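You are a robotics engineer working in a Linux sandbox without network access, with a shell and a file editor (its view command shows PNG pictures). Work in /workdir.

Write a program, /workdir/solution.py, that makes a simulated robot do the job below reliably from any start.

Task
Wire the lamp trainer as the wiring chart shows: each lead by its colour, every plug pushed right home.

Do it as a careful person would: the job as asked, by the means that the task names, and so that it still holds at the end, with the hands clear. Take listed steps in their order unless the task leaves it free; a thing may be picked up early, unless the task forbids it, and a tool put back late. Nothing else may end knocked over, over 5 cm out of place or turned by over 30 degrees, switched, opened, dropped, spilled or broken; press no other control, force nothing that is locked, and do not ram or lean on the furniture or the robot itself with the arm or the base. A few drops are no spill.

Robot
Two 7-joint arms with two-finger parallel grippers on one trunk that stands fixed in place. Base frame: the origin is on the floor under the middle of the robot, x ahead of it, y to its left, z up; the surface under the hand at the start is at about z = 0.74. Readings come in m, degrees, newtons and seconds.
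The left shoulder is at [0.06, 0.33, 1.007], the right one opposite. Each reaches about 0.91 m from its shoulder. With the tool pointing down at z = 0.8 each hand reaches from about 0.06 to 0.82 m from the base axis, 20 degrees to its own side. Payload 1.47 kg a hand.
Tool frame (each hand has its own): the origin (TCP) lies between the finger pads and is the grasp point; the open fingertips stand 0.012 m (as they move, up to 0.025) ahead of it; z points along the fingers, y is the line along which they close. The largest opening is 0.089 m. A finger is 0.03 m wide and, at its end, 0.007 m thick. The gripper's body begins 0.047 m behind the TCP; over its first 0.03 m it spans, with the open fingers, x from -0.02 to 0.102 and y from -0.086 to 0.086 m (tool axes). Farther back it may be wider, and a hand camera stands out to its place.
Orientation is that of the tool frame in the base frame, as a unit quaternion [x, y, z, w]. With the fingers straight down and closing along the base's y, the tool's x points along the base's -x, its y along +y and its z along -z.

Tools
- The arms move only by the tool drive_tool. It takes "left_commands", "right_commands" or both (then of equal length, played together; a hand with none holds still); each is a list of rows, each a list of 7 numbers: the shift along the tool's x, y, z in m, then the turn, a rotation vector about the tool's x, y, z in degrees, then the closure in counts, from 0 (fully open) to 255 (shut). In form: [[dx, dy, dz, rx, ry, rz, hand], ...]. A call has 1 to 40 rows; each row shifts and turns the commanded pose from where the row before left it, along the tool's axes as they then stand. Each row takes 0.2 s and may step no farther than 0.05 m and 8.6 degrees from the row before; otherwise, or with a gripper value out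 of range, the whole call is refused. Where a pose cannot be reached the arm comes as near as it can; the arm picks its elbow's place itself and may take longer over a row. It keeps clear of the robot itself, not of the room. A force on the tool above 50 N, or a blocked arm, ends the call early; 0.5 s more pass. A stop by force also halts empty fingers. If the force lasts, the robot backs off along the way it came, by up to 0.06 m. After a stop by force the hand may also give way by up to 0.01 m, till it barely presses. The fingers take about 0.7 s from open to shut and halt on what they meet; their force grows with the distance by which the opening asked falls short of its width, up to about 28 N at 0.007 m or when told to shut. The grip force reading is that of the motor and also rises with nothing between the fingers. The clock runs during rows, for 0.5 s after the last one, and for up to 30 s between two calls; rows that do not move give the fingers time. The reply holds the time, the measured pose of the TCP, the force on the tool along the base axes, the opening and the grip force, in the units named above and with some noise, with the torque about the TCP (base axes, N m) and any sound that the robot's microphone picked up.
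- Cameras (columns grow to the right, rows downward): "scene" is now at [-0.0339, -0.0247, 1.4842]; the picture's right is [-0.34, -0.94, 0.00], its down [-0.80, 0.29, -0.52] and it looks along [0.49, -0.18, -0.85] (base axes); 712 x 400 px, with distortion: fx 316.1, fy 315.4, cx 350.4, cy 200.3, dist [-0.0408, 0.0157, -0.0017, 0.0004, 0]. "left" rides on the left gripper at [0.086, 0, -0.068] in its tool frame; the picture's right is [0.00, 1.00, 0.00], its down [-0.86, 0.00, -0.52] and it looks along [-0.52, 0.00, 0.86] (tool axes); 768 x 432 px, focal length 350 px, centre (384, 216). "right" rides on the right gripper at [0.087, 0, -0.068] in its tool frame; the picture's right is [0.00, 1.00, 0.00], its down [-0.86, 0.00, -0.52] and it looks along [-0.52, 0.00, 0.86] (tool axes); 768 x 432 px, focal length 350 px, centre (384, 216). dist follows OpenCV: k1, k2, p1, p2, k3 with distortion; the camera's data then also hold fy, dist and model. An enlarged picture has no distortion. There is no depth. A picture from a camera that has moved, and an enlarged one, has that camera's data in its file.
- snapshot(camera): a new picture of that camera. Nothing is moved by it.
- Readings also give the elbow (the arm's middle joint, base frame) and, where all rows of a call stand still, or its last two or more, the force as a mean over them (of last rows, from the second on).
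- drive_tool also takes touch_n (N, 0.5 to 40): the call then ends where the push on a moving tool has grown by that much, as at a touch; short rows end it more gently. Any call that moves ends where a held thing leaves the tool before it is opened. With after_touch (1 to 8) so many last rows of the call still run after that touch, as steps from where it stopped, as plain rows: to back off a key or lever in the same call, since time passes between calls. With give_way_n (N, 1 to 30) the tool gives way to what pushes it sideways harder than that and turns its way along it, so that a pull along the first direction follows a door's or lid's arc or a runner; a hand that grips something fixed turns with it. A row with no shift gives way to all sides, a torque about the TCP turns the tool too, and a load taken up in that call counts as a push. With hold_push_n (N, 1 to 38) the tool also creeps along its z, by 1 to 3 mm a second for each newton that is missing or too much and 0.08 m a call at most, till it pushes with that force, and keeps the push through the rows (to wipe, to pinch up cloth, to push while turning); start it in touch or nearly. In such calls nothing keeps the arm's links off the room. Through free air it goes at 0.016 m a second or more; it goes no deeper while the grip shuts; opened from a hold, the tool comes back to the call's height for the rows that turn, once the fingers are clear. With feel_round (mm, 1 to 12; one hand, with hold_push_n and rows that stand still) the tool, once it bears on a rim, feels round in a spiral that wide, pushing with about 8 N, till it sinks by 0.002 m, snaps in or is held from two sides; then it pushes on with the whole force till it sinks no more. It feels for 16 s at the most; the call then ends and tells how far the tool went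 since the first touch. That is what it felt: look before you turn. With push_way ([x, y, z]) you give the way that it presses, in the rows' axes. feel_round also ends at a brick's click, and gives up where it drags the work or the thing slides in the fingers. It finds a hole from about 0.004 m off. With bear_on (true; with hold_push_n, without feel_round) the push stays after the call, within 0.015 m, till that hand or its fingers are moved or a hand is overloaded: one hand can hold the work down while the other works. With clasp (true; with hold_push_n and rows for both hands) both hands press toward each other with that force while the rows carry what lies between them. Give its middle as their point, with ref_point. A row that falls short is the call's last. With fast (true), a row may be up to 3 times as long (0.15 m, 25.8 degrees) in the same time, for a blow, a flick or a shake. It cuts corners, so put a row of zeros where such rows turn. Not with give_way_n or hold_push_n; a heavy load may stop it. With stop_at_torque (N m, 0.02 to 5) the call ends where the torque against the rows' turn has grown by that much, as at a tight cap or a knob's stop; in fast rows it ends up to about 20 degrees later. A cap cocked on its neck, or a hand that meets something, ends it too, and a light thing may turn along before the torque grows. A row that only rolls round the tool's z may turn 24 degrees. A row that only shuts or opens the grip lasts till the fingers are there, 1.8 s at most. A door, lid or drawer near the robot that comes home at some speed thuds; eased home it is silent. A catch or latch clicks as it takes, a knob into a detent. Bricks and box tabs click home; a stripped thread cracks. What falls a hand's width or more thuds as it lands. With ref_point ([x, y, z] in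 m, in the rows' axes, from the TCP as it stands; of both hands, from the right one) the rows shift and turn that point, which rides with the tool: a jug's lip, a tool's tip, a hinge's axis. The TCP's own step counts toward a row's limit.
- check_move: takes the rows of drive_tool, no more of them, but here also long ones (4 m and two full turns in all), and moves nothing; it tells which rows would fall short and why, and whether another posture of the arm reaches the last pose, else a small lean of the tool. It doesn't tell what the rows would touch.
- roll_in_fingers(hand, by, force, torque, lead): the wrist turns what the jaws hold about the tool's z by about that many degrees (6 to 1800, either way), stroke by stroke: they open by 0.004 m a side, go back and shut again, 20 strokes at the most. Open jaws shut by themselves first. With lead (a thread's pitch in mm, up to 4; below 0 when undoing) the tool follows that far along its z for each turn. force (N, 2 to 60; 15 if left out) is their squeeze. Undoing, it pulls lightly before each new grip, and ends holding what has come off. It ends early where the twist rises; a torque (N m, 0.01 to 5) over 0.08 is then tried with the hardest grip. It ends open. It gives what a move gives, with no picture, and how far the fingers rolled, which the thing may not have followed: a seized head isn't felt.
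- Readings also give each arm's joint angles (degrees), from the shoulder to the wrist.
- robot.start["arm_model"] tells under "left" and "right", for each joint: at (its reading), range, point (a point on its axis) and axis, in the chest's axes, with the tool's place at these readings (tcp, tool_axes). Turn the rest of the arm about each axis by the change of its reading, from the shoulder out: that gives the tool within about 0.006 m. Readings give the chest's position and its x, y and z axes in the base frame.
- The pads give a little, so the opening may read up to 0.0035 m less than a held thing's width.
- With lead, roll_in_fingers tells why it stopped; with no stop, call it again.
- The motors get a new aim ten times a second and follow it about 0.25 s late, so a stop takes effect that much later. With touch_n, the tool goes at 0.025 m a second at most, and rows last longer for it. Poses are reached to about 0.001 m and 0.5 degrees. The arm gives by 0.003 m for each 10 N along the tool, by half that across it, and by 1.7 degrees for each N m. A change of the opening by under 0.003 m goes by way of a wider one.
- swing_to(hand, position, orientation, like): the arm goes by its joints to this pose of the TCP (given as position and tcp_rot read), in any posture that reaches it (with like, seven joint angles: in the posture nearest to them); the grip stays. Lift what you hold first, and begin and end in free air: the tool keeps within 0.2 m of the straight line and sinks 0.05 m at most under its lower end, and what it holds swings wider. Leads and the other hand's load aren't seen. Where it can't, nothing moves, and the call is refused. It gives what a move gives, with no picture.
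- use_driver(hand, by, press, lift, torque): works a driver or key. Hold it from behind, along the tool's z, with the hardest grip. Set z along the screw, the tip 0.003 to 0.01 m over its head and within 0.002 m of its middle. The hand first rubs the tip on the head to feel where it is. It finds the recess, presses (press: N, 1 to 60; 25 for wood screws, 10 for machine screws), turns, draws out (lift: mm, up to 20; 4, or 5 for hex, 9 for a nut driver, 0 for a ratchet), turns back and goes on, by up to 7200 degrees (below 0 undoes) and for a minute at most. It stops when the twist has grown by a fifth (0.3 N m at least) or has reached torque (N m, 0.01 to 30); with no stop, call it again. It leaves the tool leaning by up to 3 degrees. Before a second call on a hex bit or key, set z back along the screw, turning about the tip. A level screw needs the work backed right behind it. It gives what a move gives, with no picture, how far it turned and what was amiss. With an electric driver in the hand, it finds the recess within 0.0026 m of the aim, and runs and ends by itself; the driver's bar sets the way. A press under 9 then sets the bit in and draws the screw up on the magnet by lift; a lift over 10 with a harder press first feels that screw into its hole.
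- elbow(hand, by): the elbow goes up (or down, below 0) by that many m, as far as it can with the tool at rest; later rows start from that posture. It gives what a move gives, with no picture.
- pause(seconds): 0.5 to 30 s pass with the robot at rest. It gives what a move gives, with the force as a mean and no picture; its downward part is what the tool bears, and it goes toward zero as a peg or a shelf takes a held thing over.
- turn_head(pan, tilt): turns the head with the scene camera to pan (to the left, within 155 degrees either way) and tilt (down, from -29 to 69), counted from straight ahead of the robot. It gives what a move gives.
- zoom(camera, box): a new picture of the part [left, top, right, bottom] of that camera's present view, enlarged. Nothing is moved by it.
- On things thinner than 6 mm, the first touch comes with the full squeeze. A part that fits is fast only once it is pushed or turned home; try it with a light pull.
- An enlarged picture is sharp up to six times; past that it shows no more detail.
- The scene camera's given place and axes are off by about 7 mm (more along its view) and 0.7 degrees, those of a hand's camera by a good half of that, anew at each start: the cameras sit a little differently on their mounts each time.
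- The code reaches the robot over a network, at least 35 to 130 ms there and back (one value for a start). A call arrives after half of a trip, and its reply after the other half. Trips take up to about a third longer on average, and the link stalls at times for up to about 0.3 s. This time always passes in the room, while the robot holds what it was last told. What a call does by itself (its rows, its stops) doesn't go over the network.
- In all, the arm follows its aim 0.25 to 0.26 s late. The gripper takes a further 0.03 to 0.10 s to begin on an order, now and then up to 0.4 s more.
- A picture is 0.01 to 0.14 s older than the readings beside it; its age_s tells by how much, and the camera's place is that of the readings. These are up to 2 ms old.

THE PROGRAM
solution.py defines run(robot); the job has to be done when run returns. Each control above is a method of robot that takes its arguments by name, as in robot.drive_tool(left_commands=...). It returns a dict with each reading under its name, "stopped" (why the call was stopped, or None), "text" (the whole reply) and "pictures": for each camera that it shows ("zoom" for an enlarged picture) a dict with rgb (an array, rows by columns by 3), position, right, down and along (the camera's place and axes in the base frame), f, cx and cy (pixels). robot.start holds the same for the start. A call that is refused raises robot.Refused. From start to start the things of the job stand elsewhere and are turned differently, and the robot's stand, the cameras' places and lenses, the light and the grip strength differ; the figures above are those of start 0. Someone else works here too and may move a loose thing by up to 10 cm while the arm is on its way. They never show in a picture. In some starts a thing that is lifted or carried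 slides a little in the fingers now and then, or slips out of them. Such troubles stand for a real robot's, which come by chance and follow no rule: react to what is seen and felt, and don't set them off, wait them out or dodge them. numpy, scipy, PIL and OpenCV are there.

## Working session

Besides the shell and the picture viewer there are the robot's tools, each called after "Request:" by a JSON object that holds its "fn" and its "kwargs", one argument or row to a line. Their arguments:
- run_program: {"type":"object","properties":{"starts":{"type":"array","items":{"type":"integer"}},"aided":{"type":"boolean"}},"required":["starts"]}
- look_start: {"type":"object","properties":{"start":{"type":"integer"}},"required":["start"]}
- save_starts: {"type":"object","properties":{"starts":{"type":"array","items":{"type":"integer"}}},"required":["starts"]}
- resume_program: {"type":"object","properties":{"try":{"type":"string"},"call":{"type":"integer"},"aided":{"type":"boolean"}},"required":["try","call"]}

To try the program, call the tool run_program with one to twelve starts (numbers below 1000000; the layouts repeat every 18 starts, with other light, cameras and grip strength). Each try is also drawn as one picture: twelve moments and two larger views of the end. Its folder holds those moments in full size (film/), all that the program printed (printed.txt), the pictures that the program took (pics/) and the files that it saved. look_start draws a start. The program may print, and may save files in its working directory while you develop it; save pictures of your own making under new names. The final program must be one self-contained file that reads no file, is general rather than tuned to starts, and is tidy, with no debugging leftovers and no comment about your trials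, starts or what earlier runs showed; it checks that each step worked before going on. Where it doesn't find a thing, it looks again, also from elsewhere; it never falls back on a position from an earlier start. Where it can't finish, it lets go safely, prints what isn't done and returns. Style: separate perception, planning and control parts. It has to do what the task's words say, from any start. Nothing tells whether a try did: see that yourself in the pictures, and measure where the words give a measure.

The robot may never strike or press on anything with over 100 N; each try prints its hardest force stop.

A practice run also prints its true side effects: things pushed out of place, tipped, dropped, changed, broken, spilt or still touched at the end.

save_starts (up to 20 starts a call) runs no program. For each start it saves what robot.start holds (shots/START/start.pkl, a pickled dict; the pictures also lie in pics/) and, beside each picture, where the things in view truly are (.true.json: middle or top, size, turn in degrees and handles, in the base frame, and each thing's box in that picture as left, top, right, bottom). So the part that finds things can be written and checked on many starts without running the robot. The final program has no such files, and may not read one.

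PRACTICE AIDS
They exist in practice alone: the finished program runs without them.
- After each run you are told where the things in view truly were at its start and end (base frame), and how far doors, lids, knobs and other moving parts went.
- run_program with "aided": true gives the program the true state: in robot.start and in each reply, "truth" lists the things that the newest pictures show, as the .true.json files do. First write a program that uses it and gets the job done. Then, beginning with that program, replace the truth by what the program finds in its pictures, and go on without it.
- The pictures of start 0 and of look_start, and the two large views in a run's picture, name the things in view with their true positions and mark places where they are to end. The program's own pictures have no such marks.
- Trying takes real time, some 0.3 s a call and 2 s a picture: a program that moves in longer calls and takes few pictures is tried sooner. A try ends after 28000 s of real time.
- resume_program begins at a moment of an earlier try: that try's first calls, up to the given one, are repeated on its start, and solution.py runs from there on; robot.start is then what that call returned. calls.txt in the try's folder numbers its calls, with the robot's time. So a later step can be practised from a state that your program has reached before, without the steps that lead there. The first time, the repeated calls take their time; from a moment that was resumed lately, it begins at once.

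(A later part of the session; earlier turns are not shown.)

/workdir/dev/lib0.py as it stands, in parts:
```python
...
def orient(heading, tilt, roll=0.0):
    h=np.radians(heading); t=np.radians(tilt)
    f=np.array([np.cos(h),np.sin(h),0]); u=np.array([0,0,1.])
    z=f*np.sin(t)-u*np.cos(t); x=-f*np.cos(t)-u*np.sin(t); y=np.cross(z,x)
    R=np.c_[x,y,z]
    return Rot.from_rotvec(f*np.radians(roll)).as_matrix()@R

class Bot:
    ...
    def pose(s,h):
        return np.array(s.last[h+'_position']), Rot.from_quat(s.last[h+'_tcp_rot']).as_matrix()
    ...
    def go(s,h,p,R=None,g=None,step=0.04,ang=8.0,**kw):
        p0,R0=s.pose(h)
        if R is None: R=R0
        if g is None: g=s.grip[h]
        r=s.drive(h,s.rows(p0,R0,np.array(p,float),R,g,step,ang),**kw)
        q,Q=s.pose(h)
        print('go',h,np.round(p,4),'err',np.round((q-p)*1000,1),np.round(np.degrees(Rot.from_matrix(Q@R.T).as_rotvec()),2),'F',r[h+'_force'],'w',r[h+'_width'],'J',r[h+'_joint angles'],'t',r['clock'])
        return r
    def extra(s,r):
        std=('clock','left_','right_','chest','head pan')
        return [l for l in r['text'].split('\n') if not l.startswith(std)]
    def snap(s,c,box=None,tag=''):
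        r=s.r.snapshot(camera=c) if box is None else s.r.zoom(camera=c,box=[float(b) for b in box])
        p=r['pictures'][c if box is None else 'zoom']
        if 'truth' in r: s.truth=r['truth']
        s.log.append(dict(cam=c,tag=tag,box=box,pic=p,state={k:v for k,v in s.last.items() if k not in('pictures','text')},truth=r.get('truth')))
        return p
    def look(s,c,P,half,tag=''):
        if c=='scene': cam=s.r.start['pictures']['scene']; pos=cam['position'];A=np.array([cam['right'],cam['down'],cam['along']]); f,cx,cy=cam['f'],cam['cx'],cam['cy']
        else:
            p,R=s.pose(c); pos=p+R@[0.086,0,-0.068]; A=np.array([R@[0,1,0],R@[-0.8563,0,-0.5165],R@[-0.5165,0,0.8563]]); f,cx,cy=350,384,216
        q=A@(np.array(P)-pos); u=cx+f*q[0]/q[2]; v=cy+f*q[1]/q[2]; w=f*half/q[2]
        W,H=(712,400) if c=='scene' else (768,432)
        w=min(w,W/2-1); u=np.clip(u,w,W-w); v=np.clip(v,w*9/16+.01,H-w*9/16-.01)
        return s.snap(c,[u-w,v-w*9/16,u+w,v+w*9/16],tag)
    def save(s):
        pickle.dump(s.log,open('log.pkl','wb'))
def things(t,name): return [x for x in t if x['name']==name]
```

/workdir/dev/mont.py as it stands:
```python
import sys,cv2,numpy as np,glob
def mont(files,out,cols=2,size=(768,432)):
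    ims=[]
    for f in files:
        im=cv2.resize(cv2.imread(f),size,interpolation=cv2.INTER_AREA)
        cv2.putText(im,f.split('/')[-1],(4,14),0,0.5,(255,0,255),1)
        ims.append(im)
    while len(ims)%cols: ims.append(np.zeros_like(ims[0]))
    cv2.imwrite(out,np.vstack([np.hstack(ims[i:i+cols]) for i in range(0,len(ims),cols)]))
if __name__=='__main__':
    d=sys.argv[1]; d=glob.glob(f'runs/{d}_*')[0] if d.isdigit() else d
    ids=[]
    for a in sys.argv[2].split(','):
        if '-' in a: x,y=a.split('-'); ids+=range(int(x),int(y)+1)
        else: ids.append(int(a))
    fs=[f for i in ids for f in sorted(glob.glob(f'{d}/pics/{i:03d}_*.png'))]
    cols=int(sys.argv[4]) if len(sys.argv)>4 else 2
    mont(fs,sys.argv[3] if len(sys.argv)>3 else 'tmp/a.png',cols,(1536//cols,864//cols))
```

View /workdir/tmp/a.png

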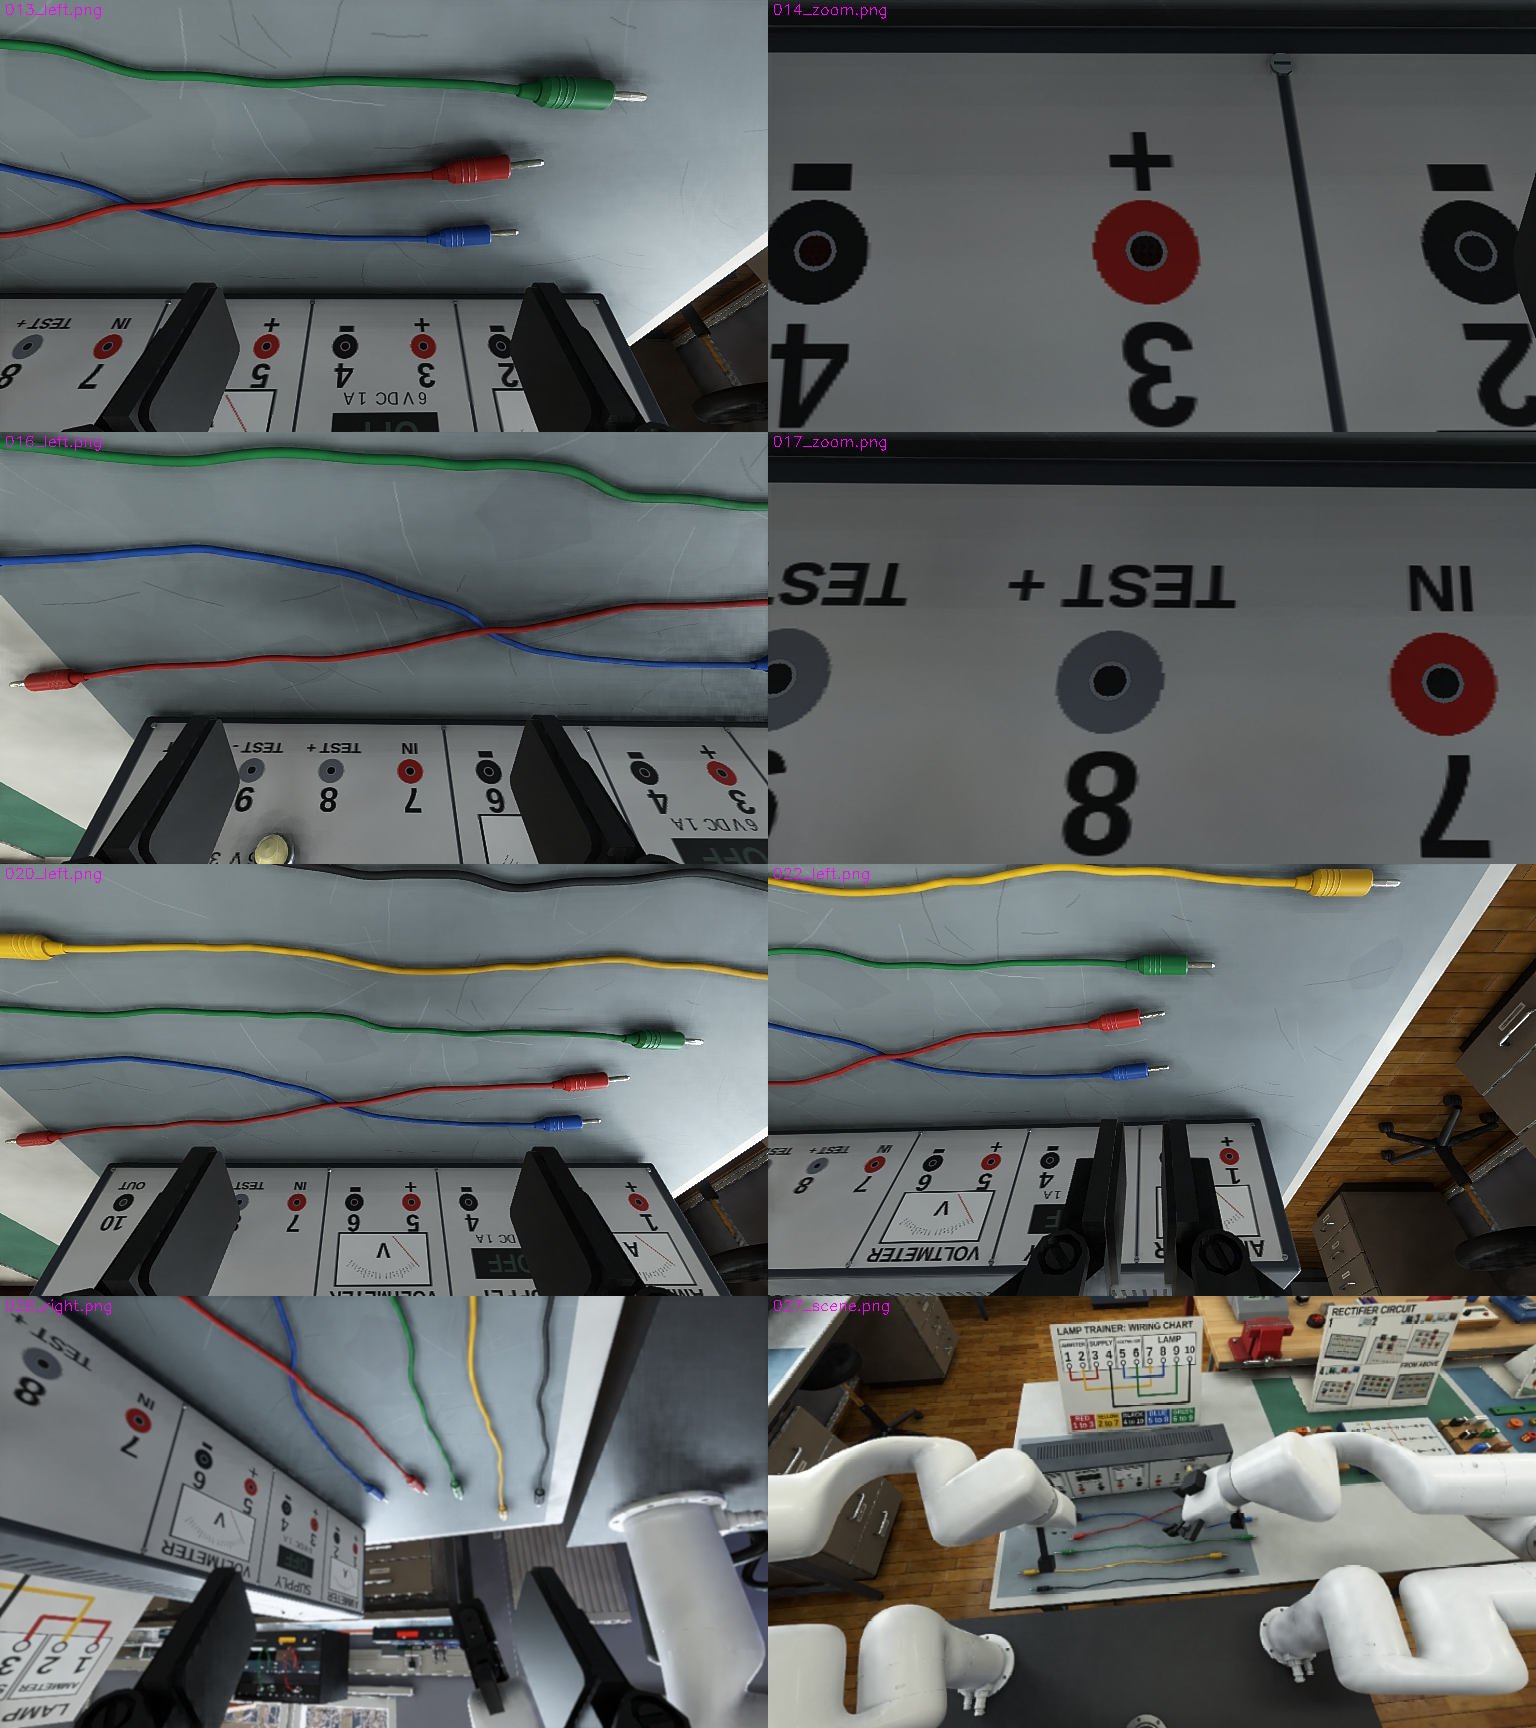

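```bash
cd /workdir; cat > dev/m1.py <<'EOF'
import pickle,numpy as np,cv2
from scipy.optimize import least_squares
from scipy.spatial.transform import Rotation as Rot
L=pickle.load(open('runs/005_start2/log.pkl','rb'))
for i,l in enumerate(L):
    s=l['state'];p=l['pic']
    if l['cam']!='scene':
        h=l['cam'];P=np.array(s[h+'_position']);R=Rot.from_quat(s[h+'_tcp_rot']).as_matrix()
        print(i,h,l['box'] is not None,np.round(R.T@(p['position']-P),4),np.round(R.T@p['along'],4),np.round(R.T@p['right'],4),p['f'],p['cx'],p['cy'])
# sockets by ellipse fit
obs={4:{2:None,3:(423,346),4:(345,346),5:(266,346),7:(108,346),8:(27,346)},6:{3:(722,341),4:(644,340),6:(489,339),7:(410,338),8:(331,338)},8:{1:(638,338),4:(468,338),5:(411,338),6:(354,338),7:(297,338),10:(123,338)},9:{1:(461,292),4:(281,296),5:(223,297),6:(165,299),7:(107,300),8:(49,301)}}
O=[]
for i,d in obs.items():
    g=L[i]['pic']['rgb'].astype(np.float32)[...,1]
    for k,uv in d.items():
        if uv is None: continue
        u,v=uv; w=g[v-15:v+16,u-19:u+20]; w4=cv2.resize(w,None,fx=4,fy=4,interpolation=cv2.INTER_CUBIC)
        bg=np.percentile(w,85); fg=np.percentile(w[10:21,14:25],50)
        m=(w4<(bg+fg)/2).astype(np.uint8)
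        m=cv2.morphologyEx(m,cv2.MORPH_CLOSE,np.ones((3,3)))
        cs,_=cv2.findContours(m,cv2.RETR_EXTERNAL,cv2.CHAIN_APPROX_NONE); c=max(cs,key=cv2.contourArea)
        e=cv2.fitEllipse(c); cu=(e[0][0]+.5)/4+u-19; cv=(e[0][1]+.5)/4+v-15
        print(i,k,round(cu,2),round(cv,2),np.round(np.array(e[1])/4,1)); O.append((i,k,cu,cv))
def proj(p,X,e):
    A=np.array([p['right'],p['down'],p['along']]); q=Rot.from_rotvec(e[3:]).apply(A@(X-p['position'])-e[:3])
    return np.array([p['cx']+p['f']*q[0]/q[2],p['cy']+p['f']*q[1]/q[2]])
def res(x):
    f=np.array([np.cos(x[3]),np.sin(x[3]),0]);l=np.cross([0,0,1],f)
    r=[proj(L[i]['pic'],x[:3]+l*x[4]*(5.5-k),x[5:])-[u,v] for i,k,u,v in O]
    return np.r_[np.ravel(r),x[5:8]/0.004*.3,x[8:]/0.007*.3]
s=least_squares(res,[0.48,0,0.78,0.05,0.05,0,0,0,0,0,0],x_scale=0.01); print(np.round(s.x,4),np.round(s.fun,2))
EOF
python3 dev/m1.py
```

```text
0 left False [ 0.0866  0.001  -0.0683] [-5.179e-01 -1.000e-04  8.554e-01] [-8.e-04  1.e+00 -4.e-04] 349.9 384.0 216.0
1 left True [ 0.0866  0.001  -0.0683] [-5.180e-01 -6.000e-04  8.554e-01] [-9.e-04  1.e+00  1.e-04] 1149.5 392.7 404.1
2 left False [ 0.0865  0.0009 -0.0684] [-5.154e-01 -5.000e-04  8.569e-01] [-6.e-04  1.e+00  3.e-04] 349.9 384.0 216.0
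3 left True [ 0.0861  0.0009 -0.0685] [-5.144e-01 -2.000e-04  8.575e-01] [-5.e-04  1.e+00 -1.e-04] 1376.7 374.4 201.0
4 left False [ 0.0873  0.     -0.0682] [-5.180e-01  7.000e-04  8.554e-01] [1.8e-03 1.0e+00 2.0e-04] 349.9 384.0 216.0
5 left True [ 0.0873  0.0002 -0.0682] [-5.181e-01  7.000e-04  8.554e-01] [2.600e-03 9.999e-01 7.000e-04] 1483.4 213.4 -300.2
6 left False [ 0.0873  0.0003 -0.0683] [-5.168e-01  6.000e-04  8.561e-01] [ 0.0011  0.9999 -0.    ] 349.9 384.0 216.0
7 left True [ 0.0874  0.0003 -0.0683] [-5.168e-01  6.000e-04  8.561e-01] [ 0.0011  0.9999 -0.    ] 1474.1 564.5 -267.8
8 left False [ 0.0875 -0.0004 -0.0688] [-0.5162  0.0019  0.8565] [ 0.0014  1.0001 -0.0014] 349.9 384.0 216.0
9 left False [ 0.0872 -0.0005 -0.0685] [-0.5175  0.003   0.8557] [ 1.0e-04  1.0e+00 -3.3e-03] 349.9 384.0 216.0
10 right False [ 0.0863  0.0015 -0.0671] [-0.5179  0.0022  0.8555] [ 0.0012  1.0001 -0.0019] 349.9 384.0 216.0
4 3 423.4 346.37 [23.5 25.8]
4 4 345.22 346.46 [23.7 25.7]
4 5 266.47 346.57 [22.1 27.8]
4 7 107.85 346.76 [19.1 32.8]
4 8 27.66 346.81 [17.8 35.4]
6 3 721.84 341.39 [17.3 34.2]
6 4 644.57 340.91 [18.7 31.8]
6 6 488.86 339.91 [22.  27.5]
6 7 410.19 339.39 [23.8 25.6]
6 8 331.18 338.87 [23.3 26. ]
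8 1 638.57 338.25 [13.4 22.7]
8 4 468.54 338.37 [16.2 19.4]
8 5 411.42 338.38 [17.  18.5]
8 6 354.39 338.4 [17.  18.5]
8 7 296.91 338.43 [16.3 19.5]
8 10 123.53 338.56 [13.7 23.1]
9 1 461.36 292.39 [16.2 19.5]
9 4 281.95 296.55 [15.3 20.1]
9 5 223.09 297.91 [14.3 21.1]
9 6 164.89 299.31 [13.4 22.3]
9 7 106.95 300.57 [12.7 23.5]
9 8 49.56 301.87 [11.9 24.6]
[ 4.721e-01 -1.520e-02  7.870e-01  4.570e-02  5.100e-02 -3.600e-03
  2.900e-03  4.500e-03  9.700e-03 -6.500e-03  4.000e-04] [-0.04  0.06  0.04  0.02  0.17 -0.02  0.   -0.09  0.01 -0.09 -0.    0.02
 -0.04 -0.01 -0.24 -0.03 -0.18 -0.02 -0.21 -0.02  0.01  0.04  0.19  0.03
  0.32  0.05  0.17  0.06  0.27  0.07  0.4   0.04 -0.1  -0.01  0.01 -0.02
  0.03 -0.01 -0.17 -0.06 -0.18  0.02 -0.29  0.06 -0.27  0.22  0.34  0.41
 -0.28  0.02]
```

```bash
cd /workdir; cat > dev/e2.py <<'EOF'
def run(robot):
    b=Bot(robot); T=b.truth
    tr=things(T,'lamp trainer')[0]; yaw=2.7
    f=np.array([np.cos(np.radians(yaw)),np.sin(np.radians(yaw)),0]); l=np.cross([0,0,1],f)
    front=np.array(tr['centre'])-f*0.032; front[2]=0.783
    try:
        b.go('right',[0.35,-0.4,1.1],orient(-10,0))
        P=np.array([0.30,0.0,1.08])
        b.go('left',P,orient(0,-40))
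        for g in (0,170,220):
            b.go('left',P,orient(0,-40),g=g); robot.pause(seconds=1); b.last=robot.pause(seconds=0.5); b.look('scene',P+b.pose('left')[1]@[0,0,-0.06],0.2,'grip')
        b.go('left',P,orient(90,0,-40))
        b.last=robot.pause(seconds=0.5);b.look('scene',P+b.pose('left')[1]@[0.02,0,-0.06],0.2,'grip')
        b.go('left',P,orient(0,0),g=0)
        # calibration views
        for lat,hd,t,d,z in [(0.1,0,15,0.10,0.06),(0.1,35,10,0.14,0.08),(0.1,-25,10,0.14,0.08),(0.05,0,-10,0.12,0.12),(0.05,0,35,0.2,0.08),(-0.1,0,10,0.14,0.12),(-0.1,-45,10,0.15,0.1),(-0.1,40,10,0.15,0.1)]:
            c=np.array([np.cos(np.radians(yaw+hd)),np.sin(np.radians(yaw+hd)),0])
            b.go('left',front+l*lat-c*d+[0,0,z],orient(yaw+hd,t))
            b.last=robot.pause(seconds=0.5); print(b.last['left_position'],b.last['left_tcp_rot'])
            b.snap('left',tag='cal')
            b.last=robot.pause(seconds=0.5); print(b.last['left_position'],b.last['left_tcp_rot'])
        # touch table
        for xy,hd,t in (((0.41,0.03),90,0),((0.33,0.25),90,0),((0.33,0.25),90,10)):
            b.go('left',[*xy,0.85],orient(hd,t),g=220)
            b.go('left',[*xy,0.78],orient(hd,t),g=220)
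            r=b.go('left',[*xy,0.755],orient(hd,t),g=220,step=0.002,touch_n=3); print(b.extra(r))
            r=robot.pause(seconds=0.5);b.last=r;print(r['left_position'],r['left_mean force'])
            b.go('left',[*xy,0.85],orient(hd,t),g=220)
    finally: b.save()
EOF
cat dev/lib0.py dev/e2.py > solution.py
```

```text
(no output)
```

Request:
{"fn": "run_program", "kwargs": {
  "starts": [2],
  "aided": true
}}

```text
start 2: the program ran to its end; ended at 81 s after 65 calls; force stops 0; side effects: none; picture: runs/006_start2/film.png
truly, at the start (base frame, m): red patch lead middle [0.397, -0.09, 0.743]; red test plug middle [0.347, 0.136, 0.746], turned 9.0 degrees; red test plug middle [0.444, -0.317, 0.746], turned 10.0 degrees; yellow patch lead middle [0.261, 0.02, 0.742]; yellow test plug middle [0.26, 0.252, 0.746], turned -31.0 degrees; yellow test plug middle [0.263, -0.212, 0.746], turned 86.0 degrees; black patch lead middle [0.217, -0.013, 0.742]; black test plug middle [0.217, 0.218, 0.746], turned -19.0 degrees; black test plug middle [0.218, -0.245, 0.746], turned 33.0 degrees; blue patch lead middle [0.376, -0.085, 0.742]; blue test plug middle [0.397, 0.141, 0.746], turned 7.0 degrees; blue test plug middle [0.356, -0.311, 0.746], turned 23.0 degrees; green patch lead middle [0.306, -0.068, 0.742]; green test plug middle [0.306, 0.164, 0.746], turned -94.0 degrees; green test plug middle [0.305, -0.3, 0.746], turned 146.0 degrees; lamp trainer middle [0.512, -0.008, 0.807], turned -87.0 degrees
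truly, at the end (base frame, m): red patch lead middle [0.397, -0.09, 0.743]; red test plug middle [0.347, 0.136, 0.746], turned 9.0 degrees; red test plug middle [0.444, -0.317, 0.746], turned 10.0 degrees; yellow patch lead middle [0.261, 0.02, 0.742]; yellow test plug middle [0.26, 0.252, 0.746], turned -31.0 degrees; yellow test plug middle [0.263, -0.212, 0.746], turned 86.0 degrees; black patch lead middle [0.217, -0.013, 0.742]; black test plug middle [0.217, 0.218, 0.746], turned -19.0 degrees; black test plug middle [0.218, -0.245, 0.746], turned 33.0 degrees; blue patch lead middle [0.376, -0.085, 0.742]; blue test plug middle [0.397, 0.141, 0.746], turned 7.0 degrees; blue test plug middle [0.356, -0.311, 0.746], turned 23.0 degrees; green patch lead middle [0.306, -0.068, 0.742]; green test plug middle [0.306, 0.164, 0.746], turned -94.0 degrees; green test plug middle [0.305, -0.3, 0.746], turned 146.0 degrees; lamp trainer middle [0.512, -0.008, 0.807], turned -87.0 degrees
bout the tool's z of: [120.0, -270.0]", "stopped in row 3 (left hand): the force on the tool changed by as much as was asked; the commanded pose now lies on the row's line, as far along as the tool got"]
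[0.4105, 0.0304, 0.7772] [-1.91, 0.74, 0.31]
go left [0.41 0.03 0.85] err [ 1.  -1.7  0.9] [-0.16  0.    0.  ] F [-1.2, 0.1, 1.2] w 0.0122 J [90.0, 12.5, -50.4, 127.6, 13.8, 45.1, -59.6] t 65.5
go left [0.33 0.25 0.85] err [-2.5  0.3 -2.1] [-0.24 -0.08 -0.16] F [-0.4, 0.2, 0.3] w 0.0122 J [62.4, -39.3, -50.1, 162.0, -37.6, 52.1, -45.1] t 67.3
go left [0.33 0.25 0.78] err [-0.3  1.4  2.2] [0.08 0.24 0.  ] F [0.4, 0.1, 0.5] w 0.0122 J [69.5, -21.9, -62.1, 164.7, -38.2, 32.2, -46.9] t 68.4
STOP left stopped in row 11 (left hand): the force on the tool changed by as much as was asked; the commanded pose now lies on the row's line, as far along as the tool got
go left [0.33  0.25  0.755] err [ 2.3  1.  10.3] [0.   0.16 0.  ] F [-0.6, 0.1, 0.7] w 0.0122 J [74.7, -15.4, -67.3, 164.9, -34.7, 25.3, -49.7] t 71.2
["left joints allow a turn about the tool's z of: [150.0, -240.0]", "stopped in row 11 (left hand): the force on the tool changed by as much as was asked; the commanded pose now lies on the row's line, as far along as the tool got"]
[0.3313, 0.2512, 0.7654] [0.05, 0.26, 0.08]
go left [0.33 0.25 0.85] err [-1.1 -0.6 -1.9] [-0.08 -0.08  0.4 ] F [0.3, -0.6, -0.3] w 0.0122 J [61.5, -37.9, -48.7, 161.8, -36.2, 51.3, -45.5] t 73.8
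go left [0.33 0.25 0.85] err [ 0.2 -0.2  0.7] [-0.01 -0.08 -0.01] F [0.4, 0.0, -0.8] w 0.0122 J [65.0, -31.5, -43.7, 158.5, -37.1, 56.5, -39.4] t 74.8
go left [0.33 0.25 0.78] err [-0.2  0.8  1.6] [0.15 0.08 0.01] F [0.0, -1.1, 0.3] w 0.0122 J [68.5, -14.5, -51.6, 162.0, -36.9, 36.4, -40.0] t 75.8
STOP left stopped in row 9 (left hand): the force on the tool changed by as much as was asked; the commanded pose now lies on the row's line, as far along as the tool got
go left [0.33  0.25  0.755] err [ 0.9  0.6 12.4] [-0.01 -0.08 -0.01] F [-0.3, 0.2, 2.1] w 0.0122 J [69.8, -9.6, -53.1, 162.4, -34.9, 31.2, -41.4] t 78.3
["left joints allow a turn about the tool's z of: [150.0, -220.0]", "stopped in row 9 (left hand): the force on the tool changed by as much as was asked; the commanded pose now lies on the row's line, as far along as the tool got"]
[0.3309, 0.2507, 0.7674] [-0.18, -0.44, 0.15]
go left [0.33 0.25 0.85] err [-1.2 -1.6 -0.7] [-0.1  -0.32 -0.11] F [0.7, 0.0, -0.7] w 0.0122 J [63.6, -30.9, -42.3, 159.0, -36.3, 55.5, -39.8] t 80.6
```

```bash
cd /workdir; cat runs/006*/printed.txt; ls runs/006*/pics | grep png; python3 dev/mont.py 006 1-22 tmp/a.png
```

```text
go right [ 0.35 -0.4   1.1 ] err [-0.4 -0.8 -0.3] [-0.01 -0.11  0.36] F [0.3, -0.8, 0.0] w 0.0888 J [42.5, -46.5, -34.1, 124.6, -24.2, 95.9, -155.4] t 2.2
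go left [0.3  0.   1.08] err [-0.4 -1.1  0.6] [ 0.18 -0.38 -0.19] F [-0.1, -0.4, 1.3] w 0.0887 J [93.6, 20.9, -68.1, 87.8, 37.2, 120.2, -151.2] t 4.2
go left [0.3  0.   1.08] err [-0.4  0.2 -0.7] [-0.33  0.39 -0.24] F [0.0, -0.3, -0.3] w 0.0887 J [93.0, 20.7, -67.8, 88.3, 37.6, 120.2, -151.7] t 5.0
go left [0.3  0.   1.08] err [0.8 0.6 0.1] [0.12 0.35 0.32] F [-0.5, 0.1, 0.0] w 0.0298 J [92.6, 21.0, -67.7, 87.9, 37.6, 120.5, -151.1] t 9.2
go left [0.3  0.   1.08] err [ 0.8 -0.5  0.1] [ 0.18 -0.23 -0.19] F [-0.2, 0.2, 0.0] w 0.0116 J [92.9, 21.0, -67.6, 87.7, 37.3, 120.2, -151.3] t 13.3
go left [0.3  0.   1.08] err [-0.7  0.1  0. ] [-0.12  0.13 -0.13] F [0.2, -0.1, -0.1] w 0.0116 J [69.0, -26.8, 2.9, 133.7, -40.7, 65.0, -3.1] t 19.8
go left [0.3  0.   1.08] err [ 0.5  0.5 -0.1] [-0.11  0.11 -0.11] F [0.1, -0.3, 0.2] w 0.0887 J [95.9, -17.5, -35.6, 112.6, -10.1, 81.9, -117.1] t 24.2
go left [0.3754 0.0857 0.843 ] err [-0.1  1.  -0.4] [0.19 0.06 0.22] F [-0.6, -0.1, -0.8] w 0.0887 J [83.2, -9.1, -43.8, 149.9, -34.6, 29.9, -108.7] t 26.4
[0.3754, 0.0867, 0.8426] [-0.026, 0.991, 0.005, 0.131]
[0.3754, 0.0867, 0.8426] [-0.026, 0.991, 0.005, 0.131]
go left [0.3646 0.0048 0.863 ] err [-0.4 -1.3  1.1] [ 0.01 -0.06 -0.1 ] F [0.0, 0.0, 0.1] w 0.0887 J [87.5, 4.7, -36.9, 131.2, -10.1, 45.1, -84.6] t 30.3
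[0.3648, 0.0029, 0.8639] [-0.322, 0.943, 0.027, 0.083]
[0.3648, 0.0029, 0.8639] [-0.322, 0.943, 0.027, 0.083]
go left [0.3458 0.1435 0.863 ] err [-0.6  1.5  0.7] [-0.07 -0.28 -0.05] F [-0.1, 0.4, 0.1] w 0.0887 J [78.8, -31.6, -48.7, 158.4, -40.8, 40.2, -138.7] t 34.9
[0.3454, 0.1448, 0.8638] [0.192, 0.977, -0.017, 0.088]
[0.3454, 0.1448, 0.8638] [0.192, 0.977, -0.017, 0.088]
go left [0.3578 0.0348 0.903 ] err [-0.2 -0.1 -0.5] [ 0.11  0.1  -0.06] F [0.3, 0.1, -0.8] w 0.0887 J [100.8, 0.8, -59.5, 126.6, 8.7, 60.7, -140.8] t 38.8
[0.357, 0.0349, 0.9019] [-0.023, 0.996, -0.002, -0.088]
[0.3571, 0.0349, 0.9019] [-0.023, 0.996, -0.002, -0.088]
go left [0.2779 0.031  0.863 ] err [0.1 0.9 0. ] [0.22 0.09 0.01] F [-0.5, -0.4, 0.1] w 0.0887 J [92.6, -14.7, -25.0, 154.4, -61.9, 45.4, -61.6] t 43.0
[0.2782, 0.0316, 0.8631] [-0.022, 0.954, 0.01, 0.299]
[0.2782, 0.0316, 0.8631] [-0.022, 0.954, 0.01, 0.299]
go left [ 0.3449 -0.116   0.903 ] err [ 0.9 -0.5 -1.1] [-0.35  0.12 -0.08] F [0.0, -0.7, -0.1] w 0.0887 J [89.9, 13.9, -31.3, 114.8, -1.9, 48.3, -116.5] t 47.3
[0.3456, -0.1163, 0.9017] [-0.023, 0.996, -0.001, 0.086]
[0.3456, -0.1163, 0.9016] [-0.023, 0.996, -0.001, 0.087]
go left [ 0.3738 -0.0084  0.883 ] err [-0.5  0.2  2.8] [ 0.11  0.12 -0.06] F [0.3, -0.2, -0.3] w 0.0887 J [79.6, -1.5, -32.1, 135.9, -2.9, 35.7, -172.8] t 51.5
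[0.3736, -0.0086, 0.8862] [0.359, 0.929, -0.031, 0.08]
[0.3736, -0.0086, 0.8862] [0.359, 0.929, -0.031, 0.08]
go left [ 0.3745 -0.2111  0.883 ] err [-0.7 -0.7 -0.3] [ 0.1  -0.19  0.06] F [0.0, -0.1, -0.2] w 0.0887 J [86.8, 41.7, -34.0, 78.6, 12.8, 67.6, -82.7] t 56.6
[0.3738, -0.2115, 0.8828] [-0.362, 0.928, 0.031, 0.083]
[0.3738, -0.2116, 0.8828] [-0.362, 0.928, 0.031, 0.083]
go left [0.41 0.03 0.85] err [-0.4 -0.1 -0.5] [0.16 0.32 0.  ] F [0.1, 0.1, 0.5] w 0.0123 J [92.8, 13.3, -53.3, 127.8, 15.2, 45.5, -60.6] t 61.2
go left [0.41 0.03 0.78] err [ 0.2  0.4 -0.6] [ 0.16 -0.16 -0.08] F [0.7, -0.4, -0.5] w 0.0123 J [84.8, 23.3, -43.6, 129.5, 27.0, 36.2, -68.8] t 62.2
STOP left stopped in row 3 (left hand): the force on the tool changed by as much as was asked; the commanded pose now lies on the row's line, as far along as the tool got
go left [0.41  0.03  0.755] err [ 0.3  0.4 22.3] [ 0.08 -0.24  0.  ] F [0.0, -0.1, -0.3] w 0.0123 J [84.4, 23.5, -43.2, 129.6, 27.3, 35.8, -69.0] t 63.4
["left joints allow a turn about the tool's z of: [120.0, -270.0]", "stopped in row 3 (left hand): the force on the tool changed by as much as was asked; the commanded pose now lies on the row's line, as far along as the tool got"]
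[0.4105, 0.0304, 0.7772] [-1.91, 0.74, 0.31]
go left [0.41 0.03 0.85] err [ 1.  -1.7  0.9] [-0.16  0.    0.  ] F [-1.2, 0.1, 1.2] w 0.0122 J [90.0, 12.5, -50.4, 127.6, 13.8, 45.1, -59.6] t 65.5
go left [0.33 0.25 0.85] err [-2.5  0.3 -2.1] [-0.24 -0.08 -0.16] F [-0.4, 0.2, 0.3] w 0.0122 J [62.4, -39.3, -50.1, 162.0, -37.6, 52.1, -45.1] t 67.3
go left [0.33 0.25 0.78] err [-0.3  1.4  2.2] [0.08 0.24 0.  ] F [0.4, 0.1, 0.5] w 0.0122 J [69.5, -21.9, -62.1, 164.7, -38.2, 32.2, -46.9] t 68.4
STOP left stopped in row 11 (left hand): the force on the tool changed by as much as was asked; the commanded pose now lies on the row's line, as far along as the tool got
go left [0.33  0.25  0.755] err [ 2.3  1.  10.3] [0.   0.16 0.  ] F [-0.6, 0.1, 0.7] w 0.0122 J [74.7, -15.4, -67.3, 164.9, -34.7, 25.3, -49.7] t 71.2
["left joints allow a turn about the tool's z of: [150.0, -240.0]", "stopped in row 11 (left hand): the force on the tool changed by as much as was asked; the commanded pose now lies on the row's line, as far along as the tool got"]
[0.3313, 0.2512, 0.7654] [0.05, 0.26, 0.08]
go left [0.33 0.25 0.85] err [-1.1 -0.6 -1.9] [-0.08 -0.08  0.4 ] F [0.3, -0.6, -0.3] w 0.0122 J [61.5, -37.9, -48.7, 161.8, -36.2, 51.3, -45.5] t 73.8
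go left [0.33 0.25 0.85] err [ 0.2 -0.2  0.7] [-0.01 -0.08 -0.01] F [0.4, 0.0, -0.8] w 0.0122 J [65.0, -31.5, -43.7, 158.5, -37.1, 56.5, -39.4] t 74.8
go left [0.33 0.25 0.78] err [-0.2  0.8  1.6] [0.15 0.08 0.01] F [0.0, -1.1, 0.3] w 0.0122 J [68.5, -14.5, -51.6, 162.0, -36.9, 36.4, -40.0] t 75.8
STOP left stopped in row 9 (left hand): the force on the tool changed by as much as was asked; the commanded pose now lies on the row's line, as far along as the tool got
go left [0.33  0.25  0.755] err [ 0.9  0.6 12.4] [-0.01 -0.08 -0.01] F [-0.3, 0.2, 2.1] w 0.0122 J [69.8, -9.6, -53.1, 162.4, -34.9, 31.2, -41.4] t 78.3
["left joints allow a turn about the tool's z of: [150.0, -220.0]", "stopped in row 9 (left hand): the force on the tool changed by as much as was asked; the commanded pose now lies on the row's line, as far along as the tool got"]
[0.3309, 0.2507, 0.7674] [-0.18, -0.44, 0.15]
go left [0.33 0.25 0.85] err [-1.2 -1.6 -0.7] [-0.1  -0.32 -0.11] F [0.7, 0.0, -0.7] w 0.0122 J [63.6, -30.9, -42.3, 159.0, -36.3, 55.5, -39.8] t 80.6
000_left.png
000_right.png
000_scene.png
007_zoom.png
012_zoom.png
017_zoom.png
020_zoom.png
025_left.png
030_left.png
035_left.png
039_left.png
044_left.png
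049_left.png
054_left.png
059_left.png
```

View /workdir/tmp/a.png

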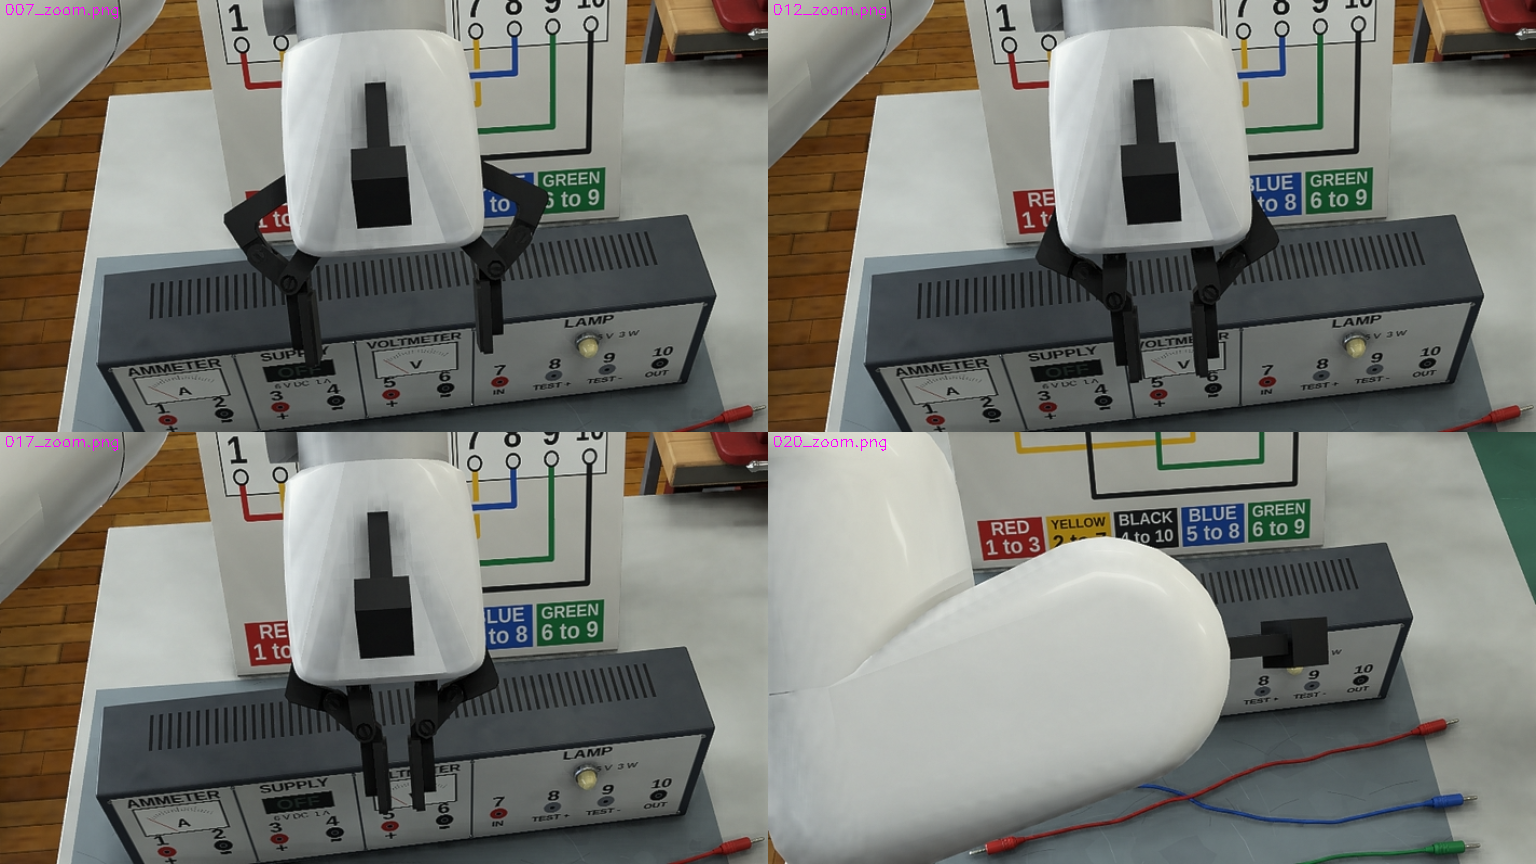

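```bash
cd /workdir; python3 dev/mont.py 006 25-59 tmp/a.png
```

```text
(no output)
```

View /workdir/tmp/a.png

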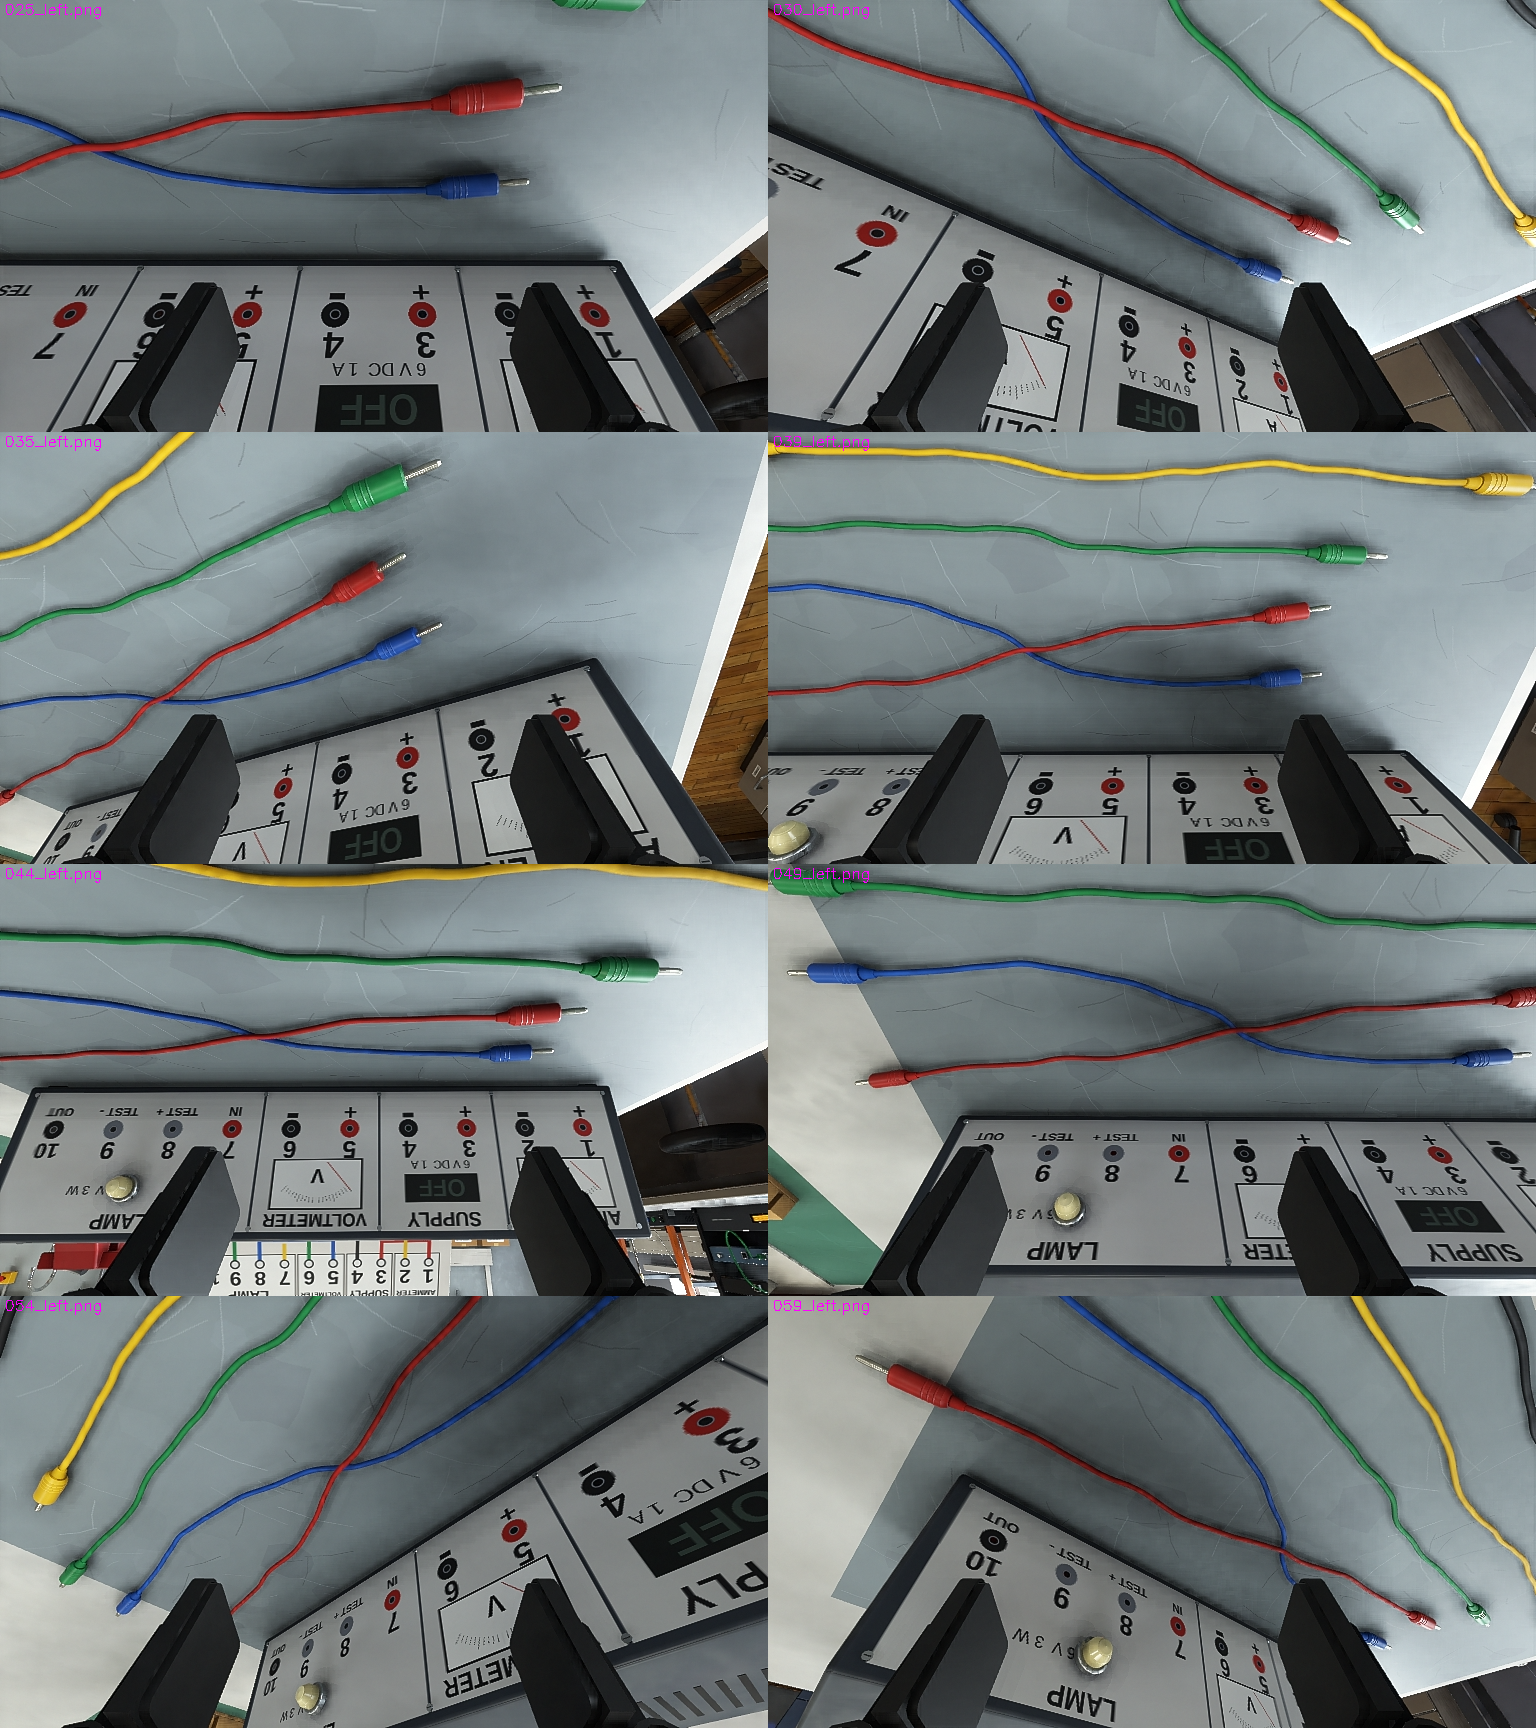

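```bash
cd /workdir; cat > dev/m2.py <<'EOF'
import pickle,numpy as np,cv2
from scipy.optimize import least_squares
from scipy.spatial.transform import Rotation as Rot
np.set_printoptions(suppress=True,linewidth=200)
L=[l for l in pickle.load(open('runs/006_start2/log.pkl','rb')) if l['tag']=='cal']
obs={0:{1:(594,314),3:(423,314),4:(335,314),7:(69,314)},1:{7:(108,234),6:(209,270),5:(292,301),4:(361,326),3:(419,347),2:(469,366)},2:{2:(481,307),3:(407,325),4:(341,341),5:(283,356)},3:{1:(629,354),3:(488,354),4:(416,354),5:(345,354),6:(272,354)},
4:{1:(582,263),3:(466,264),4:(408,264),5:(349,264),6:(291,264),7:(232,265),10:(53,265)},5:{7:(411,290),6:(476,290),4:(606,290),3:(672,290)},6:{3:(706,125),4:(598,186),5:(514,234),6:(447,272),7:(392,304)},7:{10:(225,245),7:(409,330),6:(453,350),5:(490,367)}}
def proj(p,X,e):
    A=np.array([p['right'],p['down'],p['along']]); q=Rot.from_rotvec(e[3:6]).apply((X-p['position'])@A.T-e[:3])
    f=p['f']*(1+e[6])
    return np.stack([p['cx']+f*q[...,0]/q[...,2],p['cy']+f*q[...,1]/q[...,2]],-1)
def sock(x,k):
    f=np.array([np.cos(x[3]),np.sin(x[3]),0]);l=np.cross([0,0,1],f)
    return x[:3]+l*x[4]*(5.5-k),l
O=[(i,k,u+.5,v+.5) for i,d in obs.items() for k,(u,v) in d.items()]
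def res(x):
    r=[proj(L[i]['pic'],sock(x,k)[0],x[5:])-[u,v] for i,k,u,v in O]
    return np.r_[np.ravel(r),x[5:8]/0.004*.1,x[8:11]/0.007*.1,x[11]/0.01*.1]
x=np.r_[0.48,0,0.78,0.05,0.05,np.zeros(7)]
for it in range(3):
    s=least_squares(res,x,x_scale=0.01); x=s.x; print(np.round(x,4),np.sqrt(np.mean(s.fun**2)))
    N=[]
    for i,k,u,v in O:
        X,l=sock(x,k); a=np.arange(-60,61)*0.0002
        G=X+a[None,:,None]*l+a[:,None,None]*np.array([0,0,1.])
        uv=proj(L[i]['pic'],G,x[5:])+(np.array([u,v])-proj(L[i]['pic'],X,x[5:]))-.5
        g=cv2.remap(L[i]['pic']['rgb'][...,1].astype(np.float32),uv[...,0].astype(np.float32),uv[...,1].astype(np.float32),cv2.INTER_CUBIC)
        m=(g<(np.percentile(g,85)+np.percentile(g,15))/2).astype(np.uint8)
        m=cv2.morphologyEx(m,cv2.MORPH_OPEN,cv2.getStructuringElement(cv2.MORPH_ELLIPSE,(13,13)))
        cs,_=cv2.findContours(m,cv2.RETR_EXTERNAL,cv2.CHAIN_APPROX_NONE); c=max(cs,key=cv2.contourArea)
        e=cv2.fitEllipse(c)
        q=[cv2.getRectSubPix(uv[...,j].astype(np.float32),(1,1),e[0])[0,0]+.5 for j in (0,1)]
        N.append((i,k,*q))
        if it==2: print(i,k,np.round(np.array(e[1])*.2,1),np.round(proj(L[i]['pic'],X,x[5:])-q,2))
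    O=N
def tri(views):
    s=least_squares(lambda X:np.ravel([proj(L[i]['pic'],X,x[5:])-np.array(uv)-.5 for i,uv in views]),[0.4,0,0.8]);
    X=s.x; f=np.array([np.cos(x[3]),np.sin(x[3]),0]);l=np.cross([0,0,1],f)
    return np.round(X,4),np.round([(X-x[:3])@f,(X-x[:3])@l,X[2]-x[2]],4),np.round(s.fun,1)
print('bulb',tri([(3,(21,404)),(4,(119,325)),(5,(299,342)),(6,(308,401)),(7,(329,356))]))
print('blue tip',tri([(0,(529,182)),(2,(442,192)),(3,(554,243)),(4,(554,187)),(5,(763,191))]))
print('red tip',tri([(0,(562,88)),(2,(405,124)),(3,(563,175)),(4,(587,145))]))
print('corner',tri([(0,(620,261)),(2,(595,226)),(3,(640,320)),(4,(608,222))]))
print('corner',tri([(4,(33,224)),(5,(192,251)),(7,(194,179))]))
# rectified panel
f=np.array([np.cos(x[3]),np.sin(x[3]),0]);l=np.cross([0,0,1],f)
a=np.arange(-700,701)*0.0004;b=np.arange(-250,130)*0.0004
G=x[:3]-a[None,:,None]*l-b[:,None,None]*np.array([0,0,1.])
uv=(proj(L[4]['pic'],G,x[5:])-.5).astype(np.float32)
im=cv2.remap(L[4]['pic']['rgb'],uv[...,0],uv[...,1],cv2.INTER_CUBIC)
a=np.arange(-400,400)*0.0001;b=np.arange(-100,100)*0.0001
d=np.array([-0.005,0.025,0]);d/=np.linalg.norm(d);n=np.cross([0,0,1],d)
G=np.array([0.347,0.136,0.746])+a[None,:,None]*d+b[:,None,None]*n
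uv=(proj(L[0]['pic'],G,x[5:])-.5).astype(np.float32)
im2=cv2.remap(L[0]['pic']['rgb'],uv[...,0],uv[...,1],cv2.INTER_CUBIC)
out=np.zeros((600,1401,3),np.uint8);out[:380]=im;out[400:,:800]=im2
cv2.imwrite('tmp/a.png',out[...,::-1])
EOF
python3 dev/m2.py
```

```text
[ 0.4698 -0.0093  0.7844  0.0467  0.051   0.0017  0.0003  0.0064  0.0061 -0.0088  0.0009 -0.0081] 0.37380418551707434Traceback (most recent call last):
  File "/workdir/dev/m2.py", line 26, in <module>
    uv=proj(L[i]['pic'],G,x[5:])+(np.array([u,v])-proj(L[i]['pic'],X,x[5:]))-.5
       ~~~~^^^^^^^^^^^^^^^^^^^^^
  File "/workdir/dev/m2.py", line 9, in proj
    A=np.array([p['right'],p['down'],p['along']]); q=Rot.from_rotvec(e[3:6]).apply((X-p['position'])@A.T-e[:3])
                                                     ~~~~~~~~~~~~~~~~~~~~~~~~~~~~~^^^^^^^^^^^^^^^^^^^^^^^^^^^^^
  File "scipy/spatial/transform/_rotation.pyx", line 2580, in scipy.spatial.transform._rotation.Rotation.apply
ValueError: Expected input of shape (3,) or (P, 3), got (121, 121, 3).
```

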